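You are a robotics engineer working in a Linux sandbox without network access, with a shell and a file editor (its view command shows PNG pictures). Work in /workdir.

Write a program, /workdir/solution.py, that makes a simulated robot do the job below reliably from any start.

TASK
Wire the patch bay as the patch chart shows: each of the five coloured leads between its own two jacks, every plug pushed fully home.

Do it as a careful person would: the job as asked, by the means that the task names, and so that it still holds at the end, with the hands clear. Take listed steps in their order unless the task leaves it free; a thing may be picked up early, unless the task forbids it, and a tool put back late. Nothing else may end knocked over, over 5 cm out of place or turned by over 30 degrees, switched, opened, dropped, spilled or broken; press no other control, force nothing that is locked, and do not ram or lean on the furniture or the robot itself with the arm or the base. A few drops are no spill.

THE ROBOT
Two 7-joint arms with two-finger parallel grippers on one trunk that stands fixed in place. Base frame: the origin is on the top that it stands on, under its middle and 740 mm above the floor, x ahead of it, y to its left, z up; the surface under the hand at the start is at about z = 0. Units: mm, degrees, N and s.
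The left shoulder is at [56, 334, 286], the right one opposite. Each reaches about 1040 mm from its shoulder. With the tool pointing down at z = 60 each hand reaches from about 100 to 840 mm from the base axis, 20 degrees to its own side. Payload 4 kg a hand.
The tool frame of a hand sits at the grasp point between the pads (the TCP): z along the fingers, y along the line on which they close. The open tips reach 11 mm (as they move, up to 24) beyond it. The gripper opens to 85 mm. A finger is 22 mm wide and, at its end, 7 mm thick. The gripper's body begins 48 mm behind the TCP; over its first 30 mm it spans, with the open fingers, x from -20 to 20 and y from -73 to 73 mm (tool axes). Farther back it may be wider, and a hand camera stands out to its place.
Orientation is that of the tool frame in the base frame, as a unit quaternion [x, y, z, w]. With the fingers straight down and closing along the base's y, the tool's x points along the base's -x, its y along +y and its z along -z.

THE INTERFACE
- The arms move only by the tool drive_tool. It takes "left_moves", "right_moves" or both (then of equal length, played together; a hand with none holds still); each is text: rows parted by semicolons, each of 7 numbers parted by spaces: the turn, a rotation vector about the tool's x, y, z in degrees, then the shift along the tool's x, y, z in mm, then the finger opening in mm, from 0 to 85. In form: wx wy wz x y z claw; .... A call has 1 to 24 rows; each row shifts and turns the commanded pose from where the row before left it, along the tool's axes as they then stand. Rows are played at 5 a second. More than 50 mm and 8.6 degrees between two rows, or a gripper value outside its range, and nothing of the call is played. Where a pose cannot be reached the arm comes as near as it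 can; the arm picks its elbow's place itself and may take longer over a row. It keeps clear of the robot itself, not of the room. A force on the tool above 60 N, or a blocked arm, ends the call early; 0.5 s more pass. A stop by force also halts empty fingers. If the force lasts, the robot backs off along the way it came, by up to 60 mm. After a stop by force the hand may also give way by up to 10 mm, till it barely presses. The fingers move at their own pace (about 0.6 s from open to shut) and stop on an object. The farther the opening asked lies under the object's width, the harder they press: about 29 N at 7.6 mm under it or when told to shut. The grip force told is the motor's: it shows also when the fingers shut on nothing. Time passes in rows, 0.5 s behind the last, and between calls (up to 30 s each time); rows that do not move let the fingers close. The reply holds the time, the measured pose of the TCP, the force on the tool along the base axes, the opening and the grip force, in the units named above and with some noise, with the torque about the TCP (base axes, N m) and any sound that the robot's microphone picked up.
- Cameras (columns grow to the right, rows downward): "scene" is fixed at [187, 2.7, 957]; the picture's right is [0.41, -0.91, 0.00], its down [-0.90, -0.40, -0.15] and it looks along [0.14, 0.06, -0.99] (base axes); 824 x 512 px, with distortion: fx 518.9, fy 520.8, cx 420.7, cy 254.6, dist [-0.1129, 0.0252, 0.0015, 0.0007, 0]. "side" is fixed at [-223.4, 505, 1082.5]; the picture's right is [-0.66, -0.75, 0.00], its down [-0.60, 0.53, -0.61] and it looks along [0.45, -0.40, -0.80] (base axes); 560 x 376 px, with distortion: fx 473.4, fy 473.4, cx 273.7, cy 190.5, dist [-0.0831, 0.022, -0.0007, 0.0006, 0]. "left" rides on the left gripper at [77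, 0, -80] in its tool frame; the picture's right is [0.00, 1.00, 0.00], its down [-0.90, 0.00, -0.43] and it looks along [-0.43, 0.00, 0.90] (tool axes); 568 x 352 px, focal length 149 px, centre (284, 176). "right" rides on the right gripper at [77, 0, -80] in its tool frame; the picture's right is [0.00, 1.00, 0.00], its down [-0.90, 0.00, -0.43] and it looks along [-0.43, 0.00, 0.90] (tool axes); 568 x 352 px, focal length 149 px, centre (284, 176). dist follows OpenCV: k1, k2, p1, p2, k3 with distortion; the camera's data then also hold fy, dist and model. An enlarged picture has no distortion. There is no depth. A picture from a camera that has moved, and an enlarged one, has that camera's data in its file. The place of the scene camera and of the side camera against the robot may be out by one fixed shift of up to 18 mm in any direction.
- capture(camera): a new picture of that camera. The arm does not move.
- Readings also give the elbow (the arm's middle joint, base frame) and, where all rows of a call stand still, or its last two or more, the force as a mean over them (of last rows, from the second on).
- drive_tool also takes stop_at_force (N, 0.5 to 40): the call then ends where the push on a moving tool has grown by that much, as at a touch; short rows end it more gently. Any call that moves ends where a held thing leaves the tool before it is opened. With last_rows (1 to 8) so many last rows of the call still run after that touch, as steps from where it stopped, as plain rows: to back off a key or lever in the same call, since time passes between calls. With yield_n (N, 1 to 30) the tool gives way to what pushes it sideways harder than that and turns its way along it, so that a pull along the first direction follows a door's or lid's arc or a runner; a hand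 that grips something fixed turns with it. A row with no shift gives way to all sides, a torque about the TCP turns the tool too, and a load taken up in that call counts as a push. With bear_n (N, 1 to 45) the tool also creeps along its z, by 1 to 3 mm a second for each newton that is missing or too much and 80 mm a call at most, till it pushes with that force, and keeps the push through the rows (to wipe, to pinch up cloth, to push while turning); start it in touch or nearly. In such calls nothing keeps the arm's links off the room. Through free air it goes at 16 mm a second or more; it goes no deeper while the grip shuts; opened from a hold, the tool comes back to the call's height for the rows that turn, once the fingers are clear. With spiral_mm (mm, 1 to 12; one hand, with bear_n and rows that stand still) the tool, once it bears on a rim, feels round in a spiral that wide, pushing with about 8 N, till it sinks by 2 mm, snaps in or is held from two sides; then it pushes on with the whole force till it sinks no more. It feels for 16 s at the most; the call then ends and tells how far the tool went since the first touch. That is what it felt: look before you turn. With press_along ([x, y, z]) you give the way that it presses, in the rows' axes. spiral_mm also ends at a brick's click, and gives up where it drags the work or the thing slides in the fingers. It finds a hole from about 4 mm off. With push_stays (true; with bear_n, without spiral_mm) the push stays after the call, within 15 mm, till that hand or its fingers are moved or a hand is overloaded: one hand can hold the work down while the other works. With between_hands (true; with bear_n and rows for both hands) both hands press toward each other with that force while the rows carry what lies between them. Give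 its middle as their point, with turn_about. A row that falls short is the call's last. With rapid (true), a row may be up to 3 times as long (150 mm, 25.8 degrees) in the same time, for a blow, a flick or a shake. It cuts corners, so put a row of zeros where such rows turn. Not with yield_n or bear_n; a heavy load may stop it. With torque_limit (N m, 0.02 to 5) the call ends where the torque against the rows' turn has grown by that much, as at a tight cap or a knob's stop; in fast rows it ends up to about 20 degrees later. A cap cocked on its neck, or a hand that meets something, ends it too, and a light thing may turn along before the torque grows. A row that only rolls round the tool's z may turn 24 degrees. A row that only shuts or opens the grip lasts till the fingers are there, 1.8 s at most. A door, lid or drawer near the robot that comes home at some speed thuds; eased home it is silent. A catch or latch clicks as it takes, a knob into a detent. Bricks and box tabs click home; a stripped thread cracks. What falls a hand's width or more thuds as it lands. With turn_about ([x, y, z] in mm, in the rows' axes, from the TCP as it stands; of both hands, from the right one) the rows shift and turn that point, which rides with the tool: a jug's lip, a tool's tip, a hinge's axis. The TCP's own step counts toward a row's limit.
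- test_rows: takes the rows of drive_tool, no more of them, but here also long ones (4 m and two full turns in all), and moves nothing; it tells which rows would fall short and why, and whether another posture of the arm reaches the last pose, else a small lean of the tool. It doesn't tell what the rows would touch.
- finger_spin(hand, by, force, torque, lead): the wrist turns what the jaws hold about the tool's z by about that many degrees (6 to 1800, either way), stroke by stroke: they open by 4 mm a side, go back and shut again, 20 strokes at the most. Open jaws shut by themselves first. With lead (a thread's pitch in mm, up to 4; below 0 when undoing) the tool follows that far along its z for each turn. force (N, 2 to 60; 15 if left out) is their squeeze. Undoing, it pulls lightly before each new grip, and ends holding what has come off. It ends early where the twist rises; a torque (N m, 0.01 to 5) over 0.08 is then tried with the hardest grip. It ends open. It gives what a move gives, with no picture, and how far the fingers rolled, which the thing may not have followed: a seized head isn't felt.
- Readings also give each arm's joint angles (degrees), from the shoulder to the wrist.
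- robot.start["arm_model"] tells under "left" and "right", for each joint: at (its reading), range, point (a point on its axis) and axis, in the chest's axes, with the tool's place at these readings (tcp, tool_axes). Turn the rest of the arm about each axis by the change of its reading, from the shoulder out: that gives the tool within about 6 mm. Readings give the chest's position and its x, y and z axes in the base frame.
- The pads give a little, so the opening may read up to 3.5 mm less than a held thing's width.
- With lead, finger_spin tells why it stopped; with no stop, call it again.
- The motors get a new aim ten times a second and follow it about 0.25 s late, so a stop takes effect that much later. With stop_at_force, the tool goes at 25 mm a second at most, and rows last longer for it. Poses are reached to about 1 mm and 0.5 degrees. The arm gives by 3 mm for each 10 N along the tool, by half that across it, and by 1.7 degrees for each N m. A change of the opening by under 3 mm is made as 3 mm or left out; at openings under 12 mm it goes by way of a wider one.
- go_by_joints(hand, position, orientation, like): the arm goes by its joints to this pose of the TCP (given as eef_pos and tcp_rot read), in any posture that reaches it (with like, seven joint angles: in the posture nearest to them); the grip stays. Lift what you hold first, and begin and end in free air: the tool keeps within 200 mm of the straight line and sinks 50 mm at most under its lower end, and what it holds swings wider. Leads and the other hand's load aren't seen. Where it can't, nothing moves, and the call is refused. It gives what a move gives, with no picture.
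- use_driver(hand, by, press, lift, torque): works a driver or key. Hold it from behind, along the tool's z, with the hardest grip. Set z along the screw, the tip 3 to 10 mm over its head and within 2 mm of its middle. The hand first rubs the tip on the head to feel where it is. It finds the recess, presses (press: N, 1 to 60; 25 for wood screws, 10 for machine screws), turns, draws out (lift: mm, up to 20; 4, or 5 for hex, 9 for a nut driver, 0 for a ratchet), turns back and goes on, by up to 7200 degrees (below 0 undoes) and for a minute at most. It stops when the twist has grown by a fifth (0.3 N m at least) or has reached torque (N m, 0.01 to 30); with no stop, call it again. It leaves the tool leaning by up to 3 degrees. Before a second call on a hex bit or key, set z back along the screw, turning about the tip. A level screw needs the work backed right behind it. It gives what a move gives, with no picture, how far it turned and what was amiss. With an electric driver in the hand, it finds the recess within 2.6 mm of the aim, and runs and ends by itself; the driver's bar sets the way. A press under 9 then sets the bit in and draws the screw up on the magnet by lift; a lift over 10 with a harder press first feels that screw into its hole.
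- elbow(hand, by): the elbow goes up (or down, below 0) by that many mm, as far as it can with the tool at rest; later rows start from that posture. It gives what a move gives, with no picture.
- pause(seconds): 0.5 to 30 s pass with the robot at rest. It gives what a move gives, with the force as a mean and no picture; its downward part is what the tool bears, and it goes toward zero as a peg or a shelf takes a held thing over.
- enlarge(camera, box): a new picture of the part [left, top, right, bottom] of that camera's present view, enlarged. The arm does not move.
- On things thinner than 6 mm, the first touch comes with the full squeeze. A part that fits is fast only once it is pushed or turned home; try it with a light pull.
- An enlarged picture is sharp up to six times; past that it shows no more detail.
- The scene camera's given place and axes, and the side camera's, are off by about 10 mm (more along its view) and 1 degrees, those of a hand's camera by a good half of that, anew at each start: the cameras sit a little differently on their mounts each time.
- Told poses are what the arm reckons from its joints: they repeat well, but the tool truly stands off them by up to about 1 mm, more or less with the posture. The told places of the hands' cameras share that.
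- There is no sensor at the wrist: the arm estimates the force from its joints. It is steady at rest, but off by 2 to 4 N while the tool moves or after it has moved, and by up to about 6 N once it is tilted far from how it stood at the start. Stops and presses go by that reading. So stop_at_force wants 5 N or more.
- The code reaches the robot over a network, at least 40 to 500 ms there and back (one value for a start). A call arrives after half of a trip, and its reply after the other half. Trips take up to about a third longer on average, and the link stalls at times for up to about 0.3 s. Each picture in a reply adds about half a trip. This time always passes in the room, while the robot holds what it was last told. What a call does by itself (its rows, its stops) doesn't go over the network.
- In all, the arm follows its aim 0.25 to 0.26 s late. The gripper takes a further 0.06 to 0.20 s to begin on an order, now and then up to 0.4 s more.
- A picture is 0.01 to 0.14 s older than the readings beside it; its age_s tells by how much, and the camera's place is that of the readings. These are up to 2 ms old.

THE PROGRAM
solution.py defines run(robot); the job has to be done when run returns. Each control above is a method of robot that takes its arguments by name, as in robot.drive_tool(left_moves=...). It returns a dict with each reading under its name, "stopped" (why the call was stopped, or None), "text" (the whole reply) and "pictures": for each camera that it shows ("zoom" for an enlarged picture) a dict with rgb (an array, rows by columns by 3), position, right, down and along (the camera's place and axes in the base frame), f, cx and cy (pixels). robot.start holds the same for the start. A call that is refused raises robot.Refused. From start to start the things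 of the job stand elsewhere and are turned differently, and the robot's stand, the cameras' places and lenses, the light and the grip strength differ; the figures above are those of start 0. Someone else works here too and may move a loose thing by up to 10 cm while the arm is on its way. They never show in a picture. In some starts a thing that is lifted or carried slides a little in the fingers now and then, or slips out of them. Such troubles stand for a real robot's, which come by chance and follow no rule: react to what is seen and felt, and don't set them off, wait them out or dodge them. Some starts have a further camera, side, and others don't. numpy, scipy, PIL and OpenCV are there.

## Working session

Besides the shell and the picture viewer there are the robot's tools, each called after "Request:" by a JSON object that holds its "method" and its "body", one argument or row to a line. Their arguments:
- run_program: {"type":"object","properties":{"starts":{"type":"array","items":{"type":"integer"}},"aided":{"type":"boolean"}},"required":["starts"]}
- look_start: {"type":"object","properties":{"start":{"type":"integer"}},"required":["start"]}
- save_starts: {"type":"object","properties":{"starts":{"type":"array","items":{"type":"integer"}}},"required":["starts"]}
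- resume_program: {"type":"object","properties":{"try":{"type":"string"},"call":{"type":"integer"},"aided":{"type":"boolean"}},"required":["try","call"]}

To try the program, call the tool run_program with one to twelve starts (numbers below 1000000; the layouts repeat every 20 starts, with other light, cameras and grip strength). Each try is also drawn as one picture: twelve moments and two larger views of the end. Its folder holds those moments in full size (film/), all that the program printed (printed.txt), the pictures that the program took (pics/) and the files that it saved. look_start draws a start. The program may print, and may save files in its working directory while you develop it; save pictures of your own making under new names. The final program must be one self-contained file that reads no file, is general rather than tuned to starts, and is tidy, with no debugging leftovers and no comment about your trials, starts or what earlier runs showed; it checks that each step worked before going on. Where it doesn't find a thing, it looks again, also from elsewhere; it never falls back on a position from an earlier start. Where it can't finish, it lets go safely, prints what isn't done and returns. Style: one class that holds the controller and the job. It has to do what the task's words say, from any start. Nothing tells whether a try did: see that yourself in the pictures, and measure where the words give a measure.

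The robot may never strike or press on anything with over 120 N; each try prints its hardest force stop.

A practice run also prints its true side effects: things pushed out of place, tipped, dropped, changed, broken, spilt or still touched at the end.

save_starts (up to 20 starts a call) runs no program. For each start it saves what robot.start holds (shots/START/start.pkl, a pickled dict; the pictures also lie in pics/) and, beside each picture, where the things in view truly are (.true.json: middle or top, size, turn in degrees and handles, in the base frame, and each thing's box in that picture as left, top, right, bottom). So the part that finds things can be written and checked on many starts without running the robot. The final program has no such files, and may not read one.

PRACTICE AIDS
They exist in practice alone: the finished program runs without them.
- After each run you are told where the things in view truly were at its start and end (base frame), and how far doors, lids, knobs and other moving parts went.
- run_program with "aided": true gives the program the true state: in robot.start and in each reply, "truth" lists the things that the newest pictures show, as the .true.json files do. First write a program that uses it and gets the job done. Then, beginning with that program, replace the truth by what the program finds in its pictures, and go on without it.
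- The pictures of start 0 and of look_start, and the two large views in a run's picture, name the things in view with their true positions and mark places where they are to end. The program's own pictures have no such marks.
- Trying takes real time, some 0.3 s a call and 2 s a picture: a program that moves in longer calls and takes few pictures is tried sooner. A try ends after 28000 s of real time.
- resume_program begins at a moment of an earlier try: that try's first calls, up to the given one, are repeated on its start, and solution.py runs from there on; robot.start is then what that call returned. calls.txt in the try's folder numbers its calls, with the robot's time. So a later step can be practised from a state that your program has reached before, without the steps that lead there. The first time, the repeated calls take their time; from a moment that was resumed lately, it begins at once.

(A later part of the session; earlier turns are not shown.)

```bash
cd /workdir; cat src/a_head.py src/b_arm.py
```

```text
"""Wire a patch bay as its chart shows.

One hand lifts a lead by a plug and the other catches that plug's twin as it
hangs. Both hold them at a slant, stand them upright and push them into their
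jacks in turn. The hand cameras find the bay, the chart and the plugs, and every
move is tried on a model of the arms and the desk before it is made.

Lengths are in mm. A "stance" is a pose of the tool as six numbers: x, y, z,
heading (the side that the camera is on), lean (about that heading) and slant
(of the fingers toward that heading), the angles in degrees.
"""
from itertools import compress, product

import cv2
import numpy as np
from scipy.optimize import least_squares, linear_sum_assignment
from scipy.spatial.transform import Rotation

HANDS = ("left", "right")
UP = np.array([0.0, 0.0, 1.0])
TOOL_DOWN = np.diag([1.0, -1.0, -1.0])
CAMERA_AT = np.array([77.0, 0.0, -80.0])

# The bay, in its own frame: origin in the middle of its top, y toward the outputs.
BAY_HALF = np.array([137.0, 67.0])
BAY_TOP = 53.0
MAP_STEP = 0.5
JACKS = np.array([[39.0 * (col - 2.5), 24.0 * row, 0.0] for row in (1, -1) for col in range(6)])

# The chart, in its own frame: origin in the middle of its front foot, y toward its back.
CHART_LEAN = np.radians(26.5)
CHART_HALF_WIDTH, CHART_DEPTH, CHART_TOP = 210.0, 193.0, 265.0
CHART_PANEL_AT, CHART_PANEL_HALF = 197.0, np.array([127.0, 68.0])
CHART_DOTS = JACKS[:, :2] * 1.025

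# A plug, along its axis from the middle of its barrel.
BARREL_RADIUS, PIN_RADIUS = 7.0, 3.175
BOOT_END, BARREL_HALF, PIN_TIP = -28.0, 18.0, 48.0
PIN_LENGTH = PIN_TIP - BARREL_HALF
HANG = np.array([64.0, 0.0, 293.0])         # from a hanging plug to the tool that holds its twin upright
HANG_PER_TILT = np.array([-0.2, 0.0, 0.62])  # what each degree of that twin's tilt adds to it


def plug_outline():
    """Points of a plug's outline: along its axis, across, off toward its rim, weight and slope of each.

    Rows of the first kind lie on its sides, the others on the far half or the near half of a rim.
    """
    profile = [*((t, BARREL_RADIUS, 1.0, 0.0) for t in np.linspace(-16, 16, 9)),
               *((t, PIN_RADIUS, 0.8, 0.0) for t in (21, 25, 29, 33, 37, 41, 43, 45)),
               *((t, 3.3 + 0.16 * (t + 26), 0.5, 0.16) for t in (-26, -23.5, -21)),
               (46.7, 2.75, 1.5, -0.9), (47.4, 2.1, 1.5, -1.1)]
    sides = [(t, s * r, 0.0, weight, s * slope) for s in (-1, 1) for t, r, weight, slope in profile]
    outer, near = ([(t, s * u, np.sqrt(r * r - u * u), weight, 0.0) for s in (-1, 1) for t, r, u, weight in rims] for rims in (
        ((18, 7, 4.3, 1), (18, 7, 5.6, 1), (-18, 6.6, 5.4, 1), (48, 1.5, 0.3, 1.5), (48, 1.5, 0.9, 1.5)),
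        ((18, 7, 0.8, 1), (18, 7, 2.3, 1), (-18, 4.6, 0.8, 1), (-18, 4.6, 2.6, 1), (-28, 3, 0.5, 1.5), (-28, 3, 1.5, 1.5))))
    return np.array(sides + outer + near), np.repeat([0, 1, 2], [len(sides), len(outer), len(near)])


OUTLINE, OUTLINE_KIND = plug_outline()

# Colours as log(R/G) and log(B/G), counted from those of the bay's grey top.
HUES = {"green": (-0.66, -0.52), "blue": (-0.38, 0.58), "white": (0.01, -0.04),
        "red": (0.95, -0.1), "yellow": (0.2, -1.1)}

PAD_HALF, PAD_END = 11.0, 23.5
AHEAD = 5.0         # how far the middle of a held barrel is ahead of the pads' contact
GAP = 23.0          # finger opening round a plug
WIDE_GAP = 40.0     # finger opening round a hanging plug
SAFE_Z = 260.0      # tool height for travel, over the cords of the finished leads
WAIT_AWAY = 150.0   # how far from the jack of its twin a held plug waits its turn
HOVER = 82.0        # a held pin's height over the bay while it is lined up

# Angles between the fingers and a plug, each with a cost; from 90 on it has to be caught anew for its jack.
GRASP_ANGLES = ((45.0, 0.0), (55.0, 0.4), (35.0, 0.8), (66.0, 1.5), (90.0, 5.0), (110.0, 5.5), (135.0, 6.0))
# Where a pin feels for a jack's mouth, toward the camera and sideways, after each fresh look.
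SEARCHES = ([(0, 0), (-3, 0), (3, 0)], [(0, 0), (-5.5, 0), (0, 3), (0, -3), (5.5, 0)],
            [(0, 0), (-3, 2.5), (-3, -2.5), (3, 2.5), (3, -2.5)])


def mirrored(balls, axis):
    balls = np.array(balls, float)
    other = balls.copy()
    other[:, axis] *= -1
    return np.vstack([balls, other])


# The hand as balls (x, y, z, radius) in the tool frame, the fingers' ends first.
HAND_BALLS = np.vstack([
    mirrored(mirrored([[6.5, 14.5, 19, 4.5], [6, 15.5, 9, 6], [6, 16.5, -3, 7], [6, 17.5, -14, 7]], 0), 1),
    mirrored(mirrored([[6, 30.5, -24, 9], [11, 18, -26, 10], [6, 43, -42, 11], [6, 55, -64, 13],
                       [10, 16, -48, 12], [6, 40, -76, 13]], 0), 1),
    mirrored([[-43, 8, -86, 16], [-43, 8, -112, 16], [60, 28, -135, 29]], 1),
    [[79, 0, -94, 26], [52, 0, -112, 18], [55, 0, -150, 30], [0, 0, -105, 43], [0, 0, -140, 45],
     [0, 0, -180, 45], [0, 0, -220, 48], [0, 0, -265, 56], [0, 0, -310, 58]]])
FINGER_BALLS = 16


def other_than(hand):
    return HANDS[hand == "left"]


def unit(v):
    return v / np.linalg.norm(v, axis=-1, keepdims=True)


def level(heading):
    """The level unit vector of a heading."""
    angle = np.radians(heading)
    return np.stack([np.cos(angle), np.sin(angle), np.zeros_like(angle)], -1)


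def heading_of(v):
    return np.degrees(np.arctan2(v[..., 1], v[..., 0]))


def wrap(angle):
    return (angle + 180.0) % 360.0 - 180.0


def turned(heading):
    """The axes, as columns, of a level frame with this heading."""
    x = level(np.asarray(heading, float))
    return np.stack([x, np.cross(UP, x), np.broadcast_to(UP, x.shape)], -1)


def axes_of(stance):
    angles = np.asarray(stance, float)[..., 3:] * [1, 1, -1]
    matrix = Rotation.from_euler("ZXY", angles.reshape(-1, 3), degrees=True).as_matrix()
    return matrix.reshape(angles.shape + (3,)) @ TOOL_DOWN


def stance_of(place, axes):
    turn = axes @ TOOL_DOWN
    angles = [np.arctan2(-turn[..., 0, 1], turn[..., 1, 1]), np.arcsin(np.clip(turn[..., 2, 1], -1, 1)),
              np.arctan2(turn[..., 2, 0], turn[..., 2, 2])]
    return np.concatenate([place, np.degrees(np.stack(angles, -1))], -1)


def stance_with(point, place, heading, slant, lean=0.0):
    """The stance that puts a point of the tool frame at a place."""
    stance = np.r_[0.0, 0.0, 0.0, heading, lean, slant]
    stance[:3] = place - axes_of(stance) @ point
    return stance


def shifted(stance, shift):
    return stance + np.r_[shift, 0.0, 0.0, 0.0]


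def raised(stance, height):
    return shifted(stance, UP * max(height - stance[2], 0.0))


def backed(stance, far):
    """A stance drawn back as nearly upward as the plane of the pads allows."""
    closing = axes_of(stance)[:, 1]
    return shifted(stance, far * unit(UP - closing[2] * closing))


def drawn_back(stance, far):
    """A stance drawn back along the fingers."""
    return shifted(stance, -far * axes_of(stance)[:, 2])


def side_steps(stance, sweep):
    """Two stances for a pair of pictures, to the left and right of one."""
    return [shifted(stance, axes_of(stance)[:, 1] * sweep * side) for side in (-0.5, 0.5)]


def in_rows(stances, step=45.0, turn=7.5):
    """Cuts the straight ways between stances into steps that fit a row each."""
    rows = [stances[0]]
    for a, b in zip(stances, stances[1:]):
        count = max(np.linalg.norm(b[:3] - a[:3]) / step, np.linalg.norm(b[3:] - a[3:]) / turn)
        if count > 1e-6:
            rows.extend(np.linspace(a, b, int(np.ceil(count)) + 1)[1:])
    return np.array(rows)


def to_segment(points, a, b):
    along = np.clip((points - a) @ (b - a) / ((b - a) @ (b - a)), 0.0, 1.0)
    return np.linalg.norm(points - a - along[..., None] * (b - a), axis=-1)


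def project(picture, points):
    ray = points - picture["position"]
    depth = np.maximum(ray @ picture["along"], 1.0)
    x, y = ray @ picture["right"] / depth, ray @ picture["down"] / depth
    if "dist" in picture:
        r2 = np.minimum(x * x + y * y, 1.5)
        gain = 1 + picture["dist"][0] * r2 + picture["dist"][1] * r2 * r2
        x, y = x * gain, y * gain
    return np.stack([picture["cx"] + picture["f"] * x,
                     picture["cy"] + picture.get("fy", picture["f"]) * y], -1)


def ray_of(picture, pixel):
    x, y = (np.asarray(pixel) - [picture["cx"], picture["cy"]]).T / picture["f"]
    return unit(picture["along"] + np.multiply.outer(x, picture["right"]) + np.multiply.outer(y, picture["down"]))


def sample(picture, image, points, how=cv2.INTER_LINEAR):
    """An image's values where the points lie in it; 0 outside it."""
    pixels = project(picture, points).astype(np.float32)
    values = cv2.remap(image, pixels.reshape(-1, *pixels.shape[-2:]), None, how)
    return values.reshape(points.shape[:-1] + image.shape[2:])


def grid(half, step):
    """Points of the plane z = 0 round its origin, as rows by columns by 3."""
    x, y = np.meshgrid(*(np.arange(-round(h / step), round(h / step) + 1) * step for h in half))
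    return np.stack([x, y, np.zeros_like(x)], -1)


def log_grey(picture):
    return np.log(picture["rgb"].astype(np.float32).mean(2) + 8)


def log_hue(rgb, cast=(0.0, 0.0)):
    """log(R/G) and log(B/G) less a camera's cast, and the log of the brightest channel."""
    log = np.log(rgb.astype(np.float32) + 8)
    return log[..., 0] - log[..., 1] - cast[0], log[..., 2] - log[..., 1] - cast[1], log.max(-1)


def hold_way(hold):
    """The way that the pin points in the tool frame.

    A hold is the barrel's place there, the pin's angle from the fingers and its skew toward one pad.
    """
    angle, skew = np.radians(hold[..., 3]), np.radians(hold[..., 4])
    return np.stack([np.sin(angle) * np.cos(skew), np.sin(skew), np.cos(angle) * np.cos(skew)], -1)


def held_point(hold, along=0.0):
    """A point of a held plug's axis in the tool frame."""
    return hold[..., :3] + along * hold_way(hold)


def hold_for(angle, depth=6.0):
    """The hold with the plug at this angle and its axis this deep in the pads."""
    way = hold_way(np.array([0.0, 0.0, 0.0, angle, 0.0]))
    down = np.array([-way[2], 0.0, way[0]])
    line = (abs(down[0]) * PAD_HALF + down[2] * PAD_END - depth) * down + np.outer(np.arange(-40, 40, 0.1), way)
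    on_pad = line[(np.abs(line[:, 0]) <= PAD_HALF) & (line[:, 2] <= PAD_END)]
    return np.r_[on_pad.mean(0) + AHEAD * way, angle, 0.0]


CATCH_HOLD = hold_for(45.0, 9.0)


def firm(hold):
    """Whether a hold has the pin pointing well ahead and enough of the barrel between the pads to push it."""
    barrel = held_point(hold, np.arange(-BARREL_HALF, BARREL_HALF)[:, None])
    between = (np.abs(barrel[:, 0]) <= PAD_HALF) & (barrel[:, 2] <= PAD_END)
    lowest = np.max(np.array([[PAD_HALF, 0, PAD_END], [-PAD_HALF, 0, PAD_END]]) @ hold_way(hold))
    return 20 < hold[3] < 76 and between.sum() >= 4 and held_point(hold, BARREL_HALF) @ hold_way(hold) > lowest + 4


def fine_detail(grey, blur):
    """What is left of a top view without its shading and glare; 0 where it shows nothing."""
    seen = cv2.erode((grey > 0).astype(np.float32), np.ones((5, 5)))
    smooth = cv2.GaussianBlur(grey * seen, (0, 0), blur) / (cv2.GaussianBlur(seen, (0, 0), blur) + 1e-6)
    return np.tanh((grey - smooth) / 0.25) * seen


def pin_way(plugs):
    """The way that the pin points, for plugs given as x, y, z, heading and rise."""
    rise = np.radians(plugs[..., 4:5])
    return level(plugs[..., 3]) * np.cos(rise) + UP * np.sin(rise)


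def plug_points(plugs, along):
    """Points of the plugs' axes, this far from the middle of the barrel toward the pin."""
    return plugs[..., None, :3] + pin_way(plugs)[..., None, :] * np.array(along, float)[:, None]


def ramp(x, low, high):
    return np.clip((x - low) / (high - low), 0.0, 1.0)


class PatchBayJob:
    """The controller and the job."""

    def __init__(self, robot):
        self.robot = robot
        self.readings = robot.start
        self.random = np.random.default_rng(0)
        chest, axes = np.array(robot.start["chest position"]), np.array(robot.start["chest axes"])
        self.models = {hand: self.arm_model(robot.start["arm_model"][hand], chest, axes) for hand in HANDS}
        self.openings = dict.fromkeys(HANDS, 85.0)
        self.parked = set()
        self.heard = set()      # "snap" and "pop": a plug went home, or left it
        self.active = None      # the hand at work
        self.casts = {}         # hand: its camera's colour cast
        self.print_map = None   # the fine detail of the bay's top
        self.mounts = {}        # hand: how its camera truly sits against its told place
        self.bay = None         # x, y, heading
        self.chart = None       # x, y, heading
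        self.wiring = {}        # colour: its two jacks
        self.seated = {}        # jack: colour
        self.proud = {}         # jack: how far the plug in it is from home
        self.desk = []          # points known to lie on the desk
        self.setbacks = []      # stances in which a grasp or an insertion failed
        self.loose = {colour: [] for colour in HUES}         # colour: its loose plugs as last seen

    # ------------------------------------------------------------ arm model

    @staticmethod
    def arm_model(told, chest, axes):
        spins = unit(np.array(told["axis"]) @ axes)
        return {"at": np.radians(told["at"]), "range": np.radians(told["range"]),
                "points": chest + np.array(told["point"]) @ axes, "spins": spins,
                "skews": np.array([np.cross(np.eye(3), spin) for spin in spins]),
                "tcp": chest + np.array(told["tcp"]) @ axes,
                "axes": Rotation.from_matrix((np.array(told["tool_axes"]) @ axes).T).as_matrix()}

    def forward(self, hand, joints):
        """Tool place and axes, joint places and joint axes for a batch of postures."""
        model = self.models[hand]
        turn, shift = np.tile(np.eye(3), (len(joints), 1, 1)), np.zeros((len(joints), 3))
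        points, spins = [], []
        for angle, point, spin, skew in zip((joints - model["at"]).T, model["points"], model["spins"], model["skews"]):
            points.append(turn @ point + shift)
            spins.append(turn @ spin)
            angle = angle[:, None, None]
            turn = turn @ (np.eye(3) + np.sin(angle) * skew + (1 - np.cos(angle)) * (skew @ skew))
            shift = points[-1] - turn @ point
        return turn @ model["tcp"] + shift, turn @ model["axes"], np.stack(points, 1), np.stack(spins, 1)

    def step_toward(self, hand, joints, stances):
        """One least-squares step of a batch of postures, as the arm takes it, and how far off they were."""
        place, axes, points, spins = self.forward(hand, joints)
        twist = Rotation.from_matrix(axes_of(stances) @ axes.transpose(0, 2, 1)).as_rotvec()
        error = np.hstack([(stances[:, :3] - place) / 1000, twist])
        motion = np.concatenate([np.cross(spins, place[:, None] - points) / 1000, spins], 2)
        low, high = self.models[hand]["range"].T
        free = np.ones(joints.shape)
        for _ in range(2):
            weighted = motion * free[..., None]
            system = motion.transpose(0, 2, 1) @ weighted + 1e-4 * np.eye(6)
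            change = np.clip((weighted @ np.linalg.solve(system, error[..., None]))[..., 0], -0.5, 0.5)
            free[(joints + change < low) | (joints + change > high)] = 1e-4
        return np.clip(joints + change, low, high), np.linalg.norm(error * [1000, 1000, 1000, 200, 200, 200], axis=1)

    def posture(self, hand):
        return np.radians(self.readings[hand + "_joint angles"])

    def tool(self, hand):
        axes = Rotation.from_quat(self.readings[hand + "_tcp_rot"]).as_matrix()
        return np.array(self.readings[hand + "_eef_pos"], float), axes

    def stance(self, hand, near=0.0):
        """The hand's stance, with its heading within half a turn of the one given."""
        stance = stance_of(*self.tool(hand))
        stance[3] = near + wrap(stance[3] - near)
        return stance

    # ------------------------------------------------------------ clearances

    def on_bay(self, points):
        return np.r_[self.bay[:2], BAY_TOP] + points @ turned(self.bay[2]).T

    def in_bay(self, points):
        return (points - np.r_[self.bay[:2], BAY_TOP]) @ turned(self.bay[2])

    def room_distance(self, points):
        """How far points are from the bay, its plugs, the chart and the wall behind the chart."""
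        local = self.in_bay(points)
        out = np.concatenate([np.abs(local[..., :2]) - BAY_HALF, local[..., 2:]], -1)
        distance = np.linalg.norm(np.maximum(out, 0), axis=-1) + np.minimum(out.max(-1), 0)
        over = np.maximum(local[..., 2] - (BARREL_HALF - BOOT_END), 0) ** 2
        for jack in self.seated:
            aside = (local[..., 0] - JACKS[jack, 0]) ** 2 + (local[..., 1] - JACKS[jack, 1]) ** 2
            distance = np.minimum(distance, np.sqrt(aside + over) - BARREL_RADIUS)
        return np.minimum(distance, self.chart_distance(points) - 8)

    def chart_distance(self, points):
        """How far points are from the chart and from the wall behind it."""
        x, y, z = np.moveaxis((points - np.r_[self.chart[:2], 0]) @ turned(self.chart[2]), -1, 0)
        ahead = z * np.sin(CHART_LEAN) - y * np.cos(CHART_LEAN)
        chart = np.maximum(np.maximum(np.abs(x) - CHART_HALF_WIDTH, z - CHART_TOP), ahead)
        return np.minimum(chart, CHART_DEPTH - y)

    def body_distance(self, hand, points):
        """How far points are from the mast, the arms' feet and the other arm, unless that is yet to be parked."""
        other = other_than(hand)
        rods = [([-100, 0, 80], [45, 0, 80], 42), ([0, 0, 0], [0, 0, 60], 48), ([0, 0, 100], [-200, 0, 950], 30)]
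        for model in self.models.values():
            rods.append((model["points"][1] * [1, 1, 0], model["points"][1], 55))
        if other != self.active:
            tool, _, joints, _ = self.forward(other, self.posture(other)[None])
            chain = [*joints[0, [1, 3, 5]], tool[0]]
            rods += [(a, b, 75) for a, b in zip(chain, chain[1:])]
        return np.min([to_segment(points, np.array(a, float), np.array(b, float)) - r for a, b, r in rods], 0)

    def hand_clearance(self, hand, places, axes):
        """The least room round the hand in each pose; the fingers' ends may touch the desk."""
        points = places[..., None, :] + HAND_BALLS[:, :3] @ np.swapaxes(axes, -1, -2)
        distance = self.room_distance(points)
        rest = points[..., FINGER_BALLS:, :]
        distance[..., FINGER_BALLS:] = np.min(
            [distance[..., FINGER_BALLS:], rest[..., 2], self.body_distance(hand, rest)], 0)
        return (distance - HAND_BALLS[:, 3]).min(-1)

    def loops(self):
        """For each finished lead, the ends of a line round which its cord is apt to be."""
        return [self.on_bay(JACKS[jacks] + 95 * UP) for jacks in self.wiring.values() if set(jacks) <= set(self.seated)]

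    def loop_cost(self, stances):
        """How deep the hand's body is among the cords of the finished leads, in each stance."""
        points = stances[:, None, :3] + HAND_BALLS[-12:, :3] @ axes_of(stances).transpose(0, 2, 1)
        aparts = [(to_segment(points, *loop) - HAND_BALLS[-12:, 3]).min(1) for loop in self.loops()]
        return sum((0.8 * ramp(apart, 70, -30) for apart in aparts), np.zeros(len(stances)))

    def setback_cost(self, stances):
        """How often something has failed near each stance, counting double where the hand was turned alike."""
        cost = np.zeros(len(stances))
        for failed in self.setbacks:
            alike = np.linalg.norm(wrap(stances[:, 3:] - failed[3:]), axis=1) < 25
            cost += ramp(np.linalg.norm(stances[:, :3] - failed[:3], axis=1), 45, 30) * (1 + alike)
        return cost

    def arm_clearance(self, hand, joints):
        """The least room round the elbow and forearm in each posture."""
        points = self.forward(hand, joints)[2]
        points = np.stack([(points[:, 1] + 2 * points[:, 3]) / 3, points[:, 3],
                           (points[:, 3] + points[:, 4]) / 2, points[:, 4], points[:, 5]], 1)
        distance = np.min([self.room_distance(points), self.body_distance(hand, points), points[..., 2]], 0)
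        return distance.min(1) - 58

    # ------------------------------------------------------------ planning

    def follow(self, hand, joints, routes):
        """Plays routes on the model from these postures: each one's strain, inf where it fails, and last posture."""
        limits = self.models[hand]["range"]
        length = max(map(len, routes))
        routes = np.array([np.vstack([route, np.tile(route[-1], (length - len(route), 1))]) for route in routes])
        joints, strain = joints.copy(), np.zeros(len(routes))
        tightest = min(self.arm_clearance(hand, self.posture(hand)[None])[0] - 3, 0)
        for row in range(length):
            live = np.flatnonzero(np.isfinite(strain))
            if not len(live):
                break
            now = joints[live]
            for _ in range(3):
                now, error = self.step_toward(hand, now, routes[live, row])
            slack = np.degrees(np.minimum(now - limits[:, 0], limits[:, 1] - now))
            room = self.arm_clearance(hand, now)
            jump = np.degrees(np.abs(now - joints[live]).max(1))
            cost = (ramp(slack.min(1), 12, 0) + 2 * ramp(slack[:, [3, 5]].min(1), 8, 0) + 2 * ramp(room, 30, 0)
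                    + ramp(np.degrees(now[:, 3]), 40, 15) + ramp(jump, 14, 30))
            cost[(error > 1.5) | (room < tightest) | (jump > 30)] = np.inf
            joints[live], strain[live] = now, np.maximum(strain[live], cost)
        return strain, joints

    def postures_for(self, hand, stances):
        """For each stance, elbow-up postures with the elbow swung differently; NaN where there is none."""
        foot = self.models[hand]["points"][1]
        wrists = stances[:, :3] - 310 * axes_of(stances)[..., 2] - foot
        spin = self.models[hand]["spins"][0, 2]
        found = []
        for swing in (0, -35, 35, -70, 70):
            joints = np.tile(np.radians([0.0, 30, swing, 95, 0, 60, 0]), (len(stances), 1))
            place, _, points, _ = self.forward(hand, joints[:1])
            joints[:, 0] = np.radians(wrap(spin * (heading_of(wrists) - heading_of(points[0, 5] - foot))))
            place, axes, _, spins = self.forward(hand, joints)
            want = axes_of(stances)[..., 0]
            joints[:, 6] = np.clip(np.arctan2(np.sum(np.cross(axes[..., 0], want) * spins[:, 6], 1),
                                              np.sum(axes[..., 0] * want, 1)), -3.0, 3.0)
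            for _ in range(14):
                joints, error = self.step_toward(hand, joints, stances)
            joints[error > 0.5] = np.nan
            found.append(joints)
        return np.stack(found, 1)

    def swing_is_clear(self, hand, start, end):
        """Whether the arm stays clear, and near the straight line, while its joints go from start to end.

        A hand that holds a lead has to keep pointing down, or the cord would fall over it.
        """
        joints = np.linspace(start, end, 25)
        places, axes, _, _ = self.forward(hand, joints)
        return (places[:, 2].min() > min(places[0, 2], places[-1, 2]) - 25
                and to_segment(places, places[0], places[-1] + 0.01).max() < 180
                and (axes[:, 2, 2].max() < -0.3 or not self.holds_plug(hand))
                and self.hand_clearance(hand, places, axes).min() > 0 and self.arm_clearance(hand, joints).min() > 0)

    def reachable(self, hand, stances):
        """Which of these stances the arm can take with room for its hand, forearm and elbow."""
        if not len(stances):
            return np.zeros(0, bool)
        distinct, places = np.unique(stances, axis=0, return_inverse=True)
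        postures = self.postures_for(hand, distinct)
        room = self.arm_clearance(hand, np.nan_to_num(postures).reshape(-1, 7)).reshape(len(distinct), -1)
        free = self.hand_clearance(hand, distinct[:, :3], axes_of(distinct)) >= 0
        return (free & np.any((room > 0) & np.isfinite(postures[..., 0]), 1))[places.ravel()]

    def choose(self, options):
        """The cheapest option that its arm can play, with its "lead_in" and "swing" filled in; or None.

        An option has a hand, a cost and a route of stances. The hand rises, comes over the route's
        beginning, either in a straight line or by a swing of its joints, and sinks to it. Stances
        for "later" have to be within reach from the route's end once the other arm has made room.
        """
        options = sorted(options, key=lambda option: option["cost"])
        for first in range(0, min(len(options), 200), 40):
            ranked = [plan for hand in HANDS for plan in self.ways_into(
                hand, [option for option in options[first:first + 40] if option["hand"] == hand])]
            for plan in sorted(ranked, key=lambda plan: plan["cost"]):
                hand = plan["hand"]
                if plan["swing"] is None or self.swing_is_clear(hand, self.risen_posture(hand), plan["swing"]):
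                    return plan
        return None

    def playable(self, hand, options):
        """The cheapest option whose route the hand can play from where it is; or None."""
        options = sorted(options, key=lambda option: option["cost"])
        for first in range(0, min(len(options), 200), 40):
            clear = [option for option in options[first:first + 40] if self.route_clearance(hand, option["route"]) >= 0]
            if clear:
                routes = [in_rows([self.stance(hand, option["route"][0][3]), *option["route"]]) for option in clear]
                costs, _ = self.follow(hand, np.tile(self.posture(hand), (len(clear), 1)), routes)
                if np.isfinite(costs).any():
                    return clear[np.argmin(costs + [option["cost"] for option in clear])]
        return None

    def ways_into(self, hand, options):
        """A plan for each way in which the arm can come to an option's route and play it."""
        options = [option for option in options if self.route_clearance(hand, option["route"]) >= 0]
        if not options:
            return []
        here, posture = self.stance(hand), self.posture(hand)
        tightest = min(self.route_clearance(hand, [here]) - 3, 0)
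        tops = np.array([raised(option["route"][0], SAFE_Z) for option in options])
        trials = []
        for option, top, postures in zip(options, tops, self.postures_for(hand, tops)):
            for laps in (-360, 0, 360):
                start = np.r_[here[:3], top[3] + wrap(here[3] - top[3]) + laps, here[4:]]
                lead_in = [start, raised(start, SAFE_Z), top]
                if abs(start[3] - top[3]) < 300 and self.route_clearance(hand, lead_in) >= tightest:
                    trials.append((dict(option, lead_in=lead_in, swing=None), posture, len(in_rows(lead_in)) / 50))
            trials += [(dict(option, lead_in=[top], swing=joints), joints, 0.4 + np.abs(joints - posture).max() / 4)
                       for joints in postures if np.isfinite(joints).all()]
        if not trials:
            return []
        strains, ends = self.follow(hand, np.array([joints for _, joints, _ in trials]),
                                    [in_rows([*plan["lead_in"], *plan["route"]]) for plan, _, _ in trials])
        if "later" in options[0]:
            active, self.active = self.active, other_than(hand)
            strains += self.follow(hand, ends, [in_rows([plan["route"][-1], *plan["later"]]) for plan, _, _ in trials])[0]
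            self.active = active
        return [dict(plan, cost=plan["cost"] + effort + strain)
                for (plan, _, effort), strain in zip(trials, strains) if np.isfinite(strain)]

    def risen_posture(self, hand):
        joints = self.posture(hand)[None]
        here = self.stance(hand)
        for stance in in_rows([here, raised(here, SAFE_Z)]):
            for _ in range(2):
                joints, _ = self.step_toward(hand, joints, stance[None])
        return joints[0]

    def route_clearance(self, hand, route):
        rows = in_rows(route)
        return self.hand_clearance(hand, rows[:, :3], axes_of(rows)).min()
```

```bash
cd /workdir; cat src/c_move.py src/f_plan.py
```

```text
    # ------------------------------------------------------------ motion

    def ask(self, control, **arguments):
        """Calls one of the robot's controls and notes what its microphone picked up."""
        reply = getattr(self.robot, control)(**arguments)
        self.heard.update(sound for sound in ("snap", "pop") if sound in reply["text"])
        return reply

    def row_texts(self, hand, stances, step=45.0, turn=7.5):
        """The rows that take the hand from where it is through the stances."""
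        rows = in_rows([self.stance(hand, stances[0][3]), *stances], step, turn)
        axes = axes_of(rows)
        back = axes[:-1].transpose(0, 2, 1)
        turns = Rotation.from_matrix(back @ axes[1:]).as_rotvec(degrees=True) if len(rows) > 1 else []
        shifts = (back @ np.diff(rows[:, :3], axis=0)[..., None])[..., 0]
        return [" ".join(f"{x:.3f}" for x in (*w, *s, self.openings[hand])) for w, s in zip(turns, shifts)]

    def drive(self, hand, rows, **guard):
        """Plays rows; False if the robot stopped them early."""
        for first in range(0, len(rows), 24):
            self.readings = self.ask("drive_tool", **{hand + "_moves": ";".join(rows[first:first + 24])}, **guard)
            if self.readings["stopped"]:
                return False
        return True

    def move(self, hand, stances, step=45.0, turn=7.5, **guard):
        """Goes through the stances; False if the hand did not arrive."""
        if not self.drive(hand, self.row_texts(hand, stances, step, turn), **guard):
            return False
        miss = self.stance(hand, stances[-1][3]) - stances[-1]
        return np.linalg.norm(miss[:3]) < 5 and np.linalg.norm(miss[3:]) < 3

    def play(self, hand, routes, costs, **how):
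        """Goes along the cheapest of these routes that the arm can play; False if it can't, or did not arrive."""
        way = self.playable(hand, [{"route": route, "cost": cost} for route, cost in zip(routes, costs)])
        return bool(way) and self.move(hand, way["route"], **how)

    def set_fingers(self, hand, opening):
        self.openings[hand] = opening
        self.drive(hand, [f"0 0 0 0 0 0 {opening}"] * 2)

    def begin(self, plan):
        """Brings the hand to the first stance of a chosen plan."""
        hand, lead_in = plan["hand"], plan["lead_in"]
        self.parked.discard(hand)
        if plan["swing"] is not None:
            self.move(hand, [raised(self.stance(hand), SAFE_Z)])
            try:
                self.readings = self.ask(
                    "go_by_joints", hand=hand, position=lead_in[0][:3].tolist(), like=np.degrees(plan["swing"]).tolist(),
                    orientation=Rotation.from_matrix(axes_of(lead_in[0])).as_quat().tolist())
            except self.robot.Refused:
                return False
        return self.move(hand, [*lead_in, plan["route"][0]])

    def park(self, hand):
        """Draws a hand up beside its own shoulder, on the side away from the other arm."""
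        if hand in self.parked:
            return
        side = 1 if hand == "left" else -1
        foot = self.models[hand]["points"][1] * [1, 1, 0]
        heading = self.stance(hand)[3]
        options = []
        for bearing in side * np.arange(-60.0, 91.0, 15.0):
            for turn in (0, -60, 60, -120, 120, 180):
                stance = np.r_[foot + 260 * level(bearing) + 400 * UP, heading + turn, 0, 0]
                if self.route_clearance(hand, [stance]) > 40:
                    options.append({"hand": hand, "route": [stance], "cost": abs(bearing - 75 * side) / 20})
        plan = self.choose(options)
        if plan and self.begin(plan):
            self.parked.add(hand)

    def take_turn(self, hand):
        """Clears the other arm out of this one's way."""
        self.active = other_than(hand)
        self.park(self.active)
        self.active = hand

    # ------------------------------------------------------------ grasps

    @staticmethod
    def grasp_stance(plug, hold, roll=0.0):
        """The stances that take plugs in a hold, rolled about the plug's axis from right above it."""
        way, held = pin_way(plug), hold_way(hold)
        across, roll = np.cross(UP, level(plug[..., 3])), np.radians(roll)[..., None]
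        down = np.cos(roll) * np.cross(across, way) + np.sin(roll) * across
        held_down = unit(np.array([-held[2], 0, held[0]]))
        axes = (np.stack([np.broadcast_to(way, down.shape), down, np.cross(way, down)], -1)
                @ np.array([held, held_down, np.cross(held, held_down)]))
        return stance_of(plug[..., :3] - axes @ held_point(hold), axes)

    def grasps(self, hand, plug, angle, margin=2.0):
        """The grasps of a plug at an angle that have room, each as deep as the things round it allow."""
        tips = np.array([[x, y, PAD_END] for x in (-PAD_HALF, PAD_HALF) for y in (-GAP / 2 - 7, GAP / 2 + 7)])
        others = [other for plugs in self.loose.values() for other in plugs if np.linalg.norm(other[:3] - plug[:3]) > 10]
        rolls, found = np.arange(-180.0, 180.0, 6.0), {}
        for depth in np.arange(3.0, 8.1, 0.5):
            hold = hold_for(angle, depth)
            stances = self.grasp_stance(plug, hold, rolls)
            axes = axes_of(stances)
            corners = stances[:, None, :3] + tips @ axes.transpose(0, 2, 1)
            fits = np.flatnonzero(np.all(corners[..., 2] > self.floor_under(corners) + 0.7, 1)
                                  & (axes[:, 2, 2] < -0.3) & (np.abs(stances[:, 4]) < 45))
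            rooms = self.hand_clearance(hand, stances[fits, :3], axes[fits])
            balls = stances[fits, None, :3] + HAND_BALLS[:, :3] @ axes[fits].transpose(0, 2, 1)
            crowds = np.full(len(fits), 20.0)
            for other in others:
                apart = to_segment(balls, *plug_points(other, (BOOT_END, PIN_TIP - 5))) - HAND_BALLS[:, 3]
                crowds = np.minimum(crowds, apart.min(1) - BARREL_RADIUS)
            costs = (1.5 * ramp(rooms, 8, 0) + 2 * ramp(crowds, 3, -5) + max(6 - depth, 0) / 2 - depth / 50
                     + np.abs(stances[fits, 4]) / 30 + self.loop_cost(stances[fits]) + 2.5 * self.setback_cost(stances[fits]))
            for k, room, crowd, cost in zip(fits, rooms, crowds, costs):
                if room > margin and crowd > -4 and (k not in found or cost < found[k]["cost"]):
                    found[k] = {"stance": stances[k], "hold": hold, "roll": rolls[k], "cost": cost}
        return sorted(found.values(), key=lambda grasp: grasp["cost"])

    def keep_reachable(self, hand, choices):
        return list(compress(choices, self.reachable(hand, [choice["stance"] for choice in choices])))

    def best_grasps(self, hand, plug, angle, count):
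        """A few reachable grasps that differ plainly in their roll, each with the route down to it."""
        kept = []
        for grasp in self.keep_reachable(hand, self.grasps(hand, plug, angle)):
            if len(kept) < count and all(abs(wrap(grasp["roll"] - other["roll"])) > 20 for other in kept):
                route = self.approach(hand, grasp["stance"])
                kept += [dict(grasp, route=route)] if route else []
        return kept

    def approach(self, hand, stance):
        """The stances from the two for a last look at a plug down to its grasp; None if there is no room."""
        for rise in (0.0, 30.0, 60.0):
            looks = side_steps(shifted(drawn_back(stance, 95 + rise), rise * UP), 50.0)
            route = [*looks, backed(stance, 40 + rise), stance]
            if self.route_clearance(hand, looks) > 8 and self.route_clearance(hand, route) >= 0:
                return route
        return None

    def picks(self, hand, plugs):
        """Options that take one of these plugs from where it rests."""
        return [{"hand": hand, "plug": plug, "grasp": grasp, "cost": cost + grasp["cost"],
                 "route": [*grasp["route"], shifted(grasp["stance"], 120 * UP)]}
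                for plug, (angle, cost) in product(plugs, GRASP_ANGLES) for grasp in self.best_grasps(hand, plug, angle, 4)]

    @staticmethod
    def catch_route(plug, heading):
        """The stances from afar, by the two for a look at a hanging plug, to its grasp from one side."""
        x, y, z = pin_way(plug) @ turned(heading)
        slant, lean = np.degrees(np.arctan2([x, y], -z))
        stance = stance_with(held_point(CATCH_HOLD), plug[:3], heading, slant - CATCH_HOLD[3], lean)
        return [drawn_back(stance, 190), *side_steps(drawn_back(stance, 100), 80.0), drawn_back(stance, 50), stance]

    # ------------------------------------------------------------ ways for a held plug

    def insertions(self, hand, jack, hold, margin=0.0):
        """The ways to stand a held plug in a jack that leave the hand room: its stance at home, and a cost."""
        tip, home = held_point(hold, PIN_TIP), self.on_bay(JACKS[jack]) - UP * PIN_LENGTH
        stances = np.array([stance_with(tip, home, heading, -hold[3], hold[4])
                            for heading in self.bay[2] + np.arange(0, 360, 15)])
        rooms = self.hand_clearance(hand, stances[:, :3], axes_of(stances))
        costs = 2 * ramp(rooms, 7, 0) + self.loop_cost(stances) + self.setback_cost(stances)
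        costs += 4 * any(to_segment(self.on_bay(JACKS[jack]), *plug_points(other, (BOOT_END, PIN_TIP))) < 18
                         for plugs in self.loose.values() for other in plugs)
        return [{"stance": stance, "cost": cost} for stance, cost, room in zip(stances, costs, rooms) if room >= margin]

    def homes(self, hand, colour, hold, margin=0.0):
        """The insertions of a held plug, in each open jack of its lead, that the arm can reach."""
        return self.keep_reachable(hand, [dict(way, jack=jack) for jack in self.open_jacks(colour)
                                          for way in self.insertions(hand, jack, hold, margin)])

    @staticmethod
    def over(home):
        """The stance in which a plug is held right over the jack that it is home in at this one."""
        return shifted(home, UP * (PIN_LENGTH + HOVER))

    @staticmethod
    def windings(stance, heading):
        """A stance once for each sensible way of turning to it from a heading."""
        turns = [turn for turn in wrap(stance[3] - heading) + np.array([-360, 0, 360]) if abs(turn) < 240]
        return [np.r_[stance[:3], heading + turn, stance[4:]] for turn in turns]

    @staticmethod
    def hanger(spot, heading, slant, hold):
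        """The stance in which a held plug's twin hangs at a spot."""
        return np.r_[spot + turned(heading) @ (HANG + HANG_PER_TILT * (slant + hold[3])), heading, 0.0, slant]

    def onward(self, stance, home):
        """The stances that take a held plug from one to over its jack, keeping its height, and then home."""
        return [raised(self.over(home), stance[2]), home]

    def pairings(self, first, homes):
        """Ways for one hand to seat its plug while the other, leaning away on its own side, waits with the twin.

        Each has for both hands a jack, a stance to begin from and a home.
        """
        second, side, found = other_than(first), 1 if first == "right" else -1, []
        for way, heading in product(homes[first], side * np.arange(15.0, 181.0, 27.5)):
            home, apart = way["stance"], level(heading) - level(way["stance"][3])
            rest = [(then["cost"] + abs(wrap(then["stance"][3] - heading)) / 90, then)
                    for then in homes[second] if then["jack"] != way["jack"]]
            if rest and np.linalg.norm(apart) > 1.5 and side * apart[1] > 0.5:
                cost, then = min(rest, key=lambda pair: pair[0])
                spot = self.on_bay(JACKS[way["jack"]]) * [1, 1, 0] + WAIT_AWAY * level(heading)
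                last = np.r_[then["stance"][:3], heading + wrap(then["stance"][3] - heading), then["stance"][4:]]
                found += [{"first": first, "jacks": {first: way["jack"], second: then["jack"]},
                           "begins": {first: raised(self.over(home), height + 20),
                                      second: stance_with(held_point(CATCH_HOLD), spot + height * UP, heading, -45.0)},
                           "homes": {first: home, second: last}, "cost": way["cost"] + cost + (2 - side * apart[1]) / 2}
                          for height in (165.0, 205.0, 245.0)]
        return found

    def showings(self, hand, colour, hold):
        """Options that hold a lead up so that the other hand can catch its free plug and each can go to its jack."""
        other, options = other_than(hand), []
        own = self.homes(hand, colour, hold) if firm(hold) else []
        homes = {hand: own or self.homes(hand, colour, CATCH_HOLD), other: self.homes(other, colour, CATCH_HOLD, 2.0)}
        for pair in self.pairings(hand, homes) + (self.pairings(other, homes) if own else []):
            begin, stance = pair["begins"][hand], pair["begins"][other]
            spot = stance[:3] + axes_of(stance) @ held_point(CATCH_HOLD)
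            tips = [each[:3] - 65 * UP for each in (begin, stance)]
            cost = (pair["cost"] + (pair["first"] == other) + 2 * self.setback_cost(stance[None])[0]
                    + sum(ramp(to_segment(tips[1], *loop), 70, 20) + ramp(to_segment(tips[0], *loop), 70, 20) / 2
                          for loop in self.loops()))
            options += [dict(pair, hand=hand, spot=spot, stance=stance, cost=cost + extra,
                             route=[self.hanger(spot, begin[3], slant, hold), begin, *self.onward(begin, pair["homes"][hand])])
                        for slant, extra in ((-45.0, 0.0), (-10.0, 0.3))]
        for who, stance_in in ((hand, lambda option: option["route"][0]), (hand, lambda option: option["route"][1]),
                               (other, lambda option: option["stance"])):
            options = list(compress(options, self.reachable(who, list(map(stance_in, options)))))
        return options

    def catches(self, hand, colour, showing):
        """Options that take the plug which the other hand lets hang, and can go on to its jack."""
        plug, planned, options = np.r_[showing["spot"], 0.0, -90.0], showing["stance"][3], []
        homes = [way for way in self.homes(hand, colour, CATCH_HOLD, 2.0) if way["jack"] == showing["jacks"][hand]]
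        for turn in (0, -20, 20, -40, 40):
            route = self.catch_route(plug, planned + turn)
            cost = abs(turn) / 20 + self.setback_cost(route[-1][None])[0]
            options += [{"hand": hand, "route": route, "later": self.onward(route[-1], home),
                         "cost": cost + way["cost"] + abs(home[3] - route[-1][3]) / 60}
                        for way in homes for home in self.windings(way["stance"], planned)]
        return options
```

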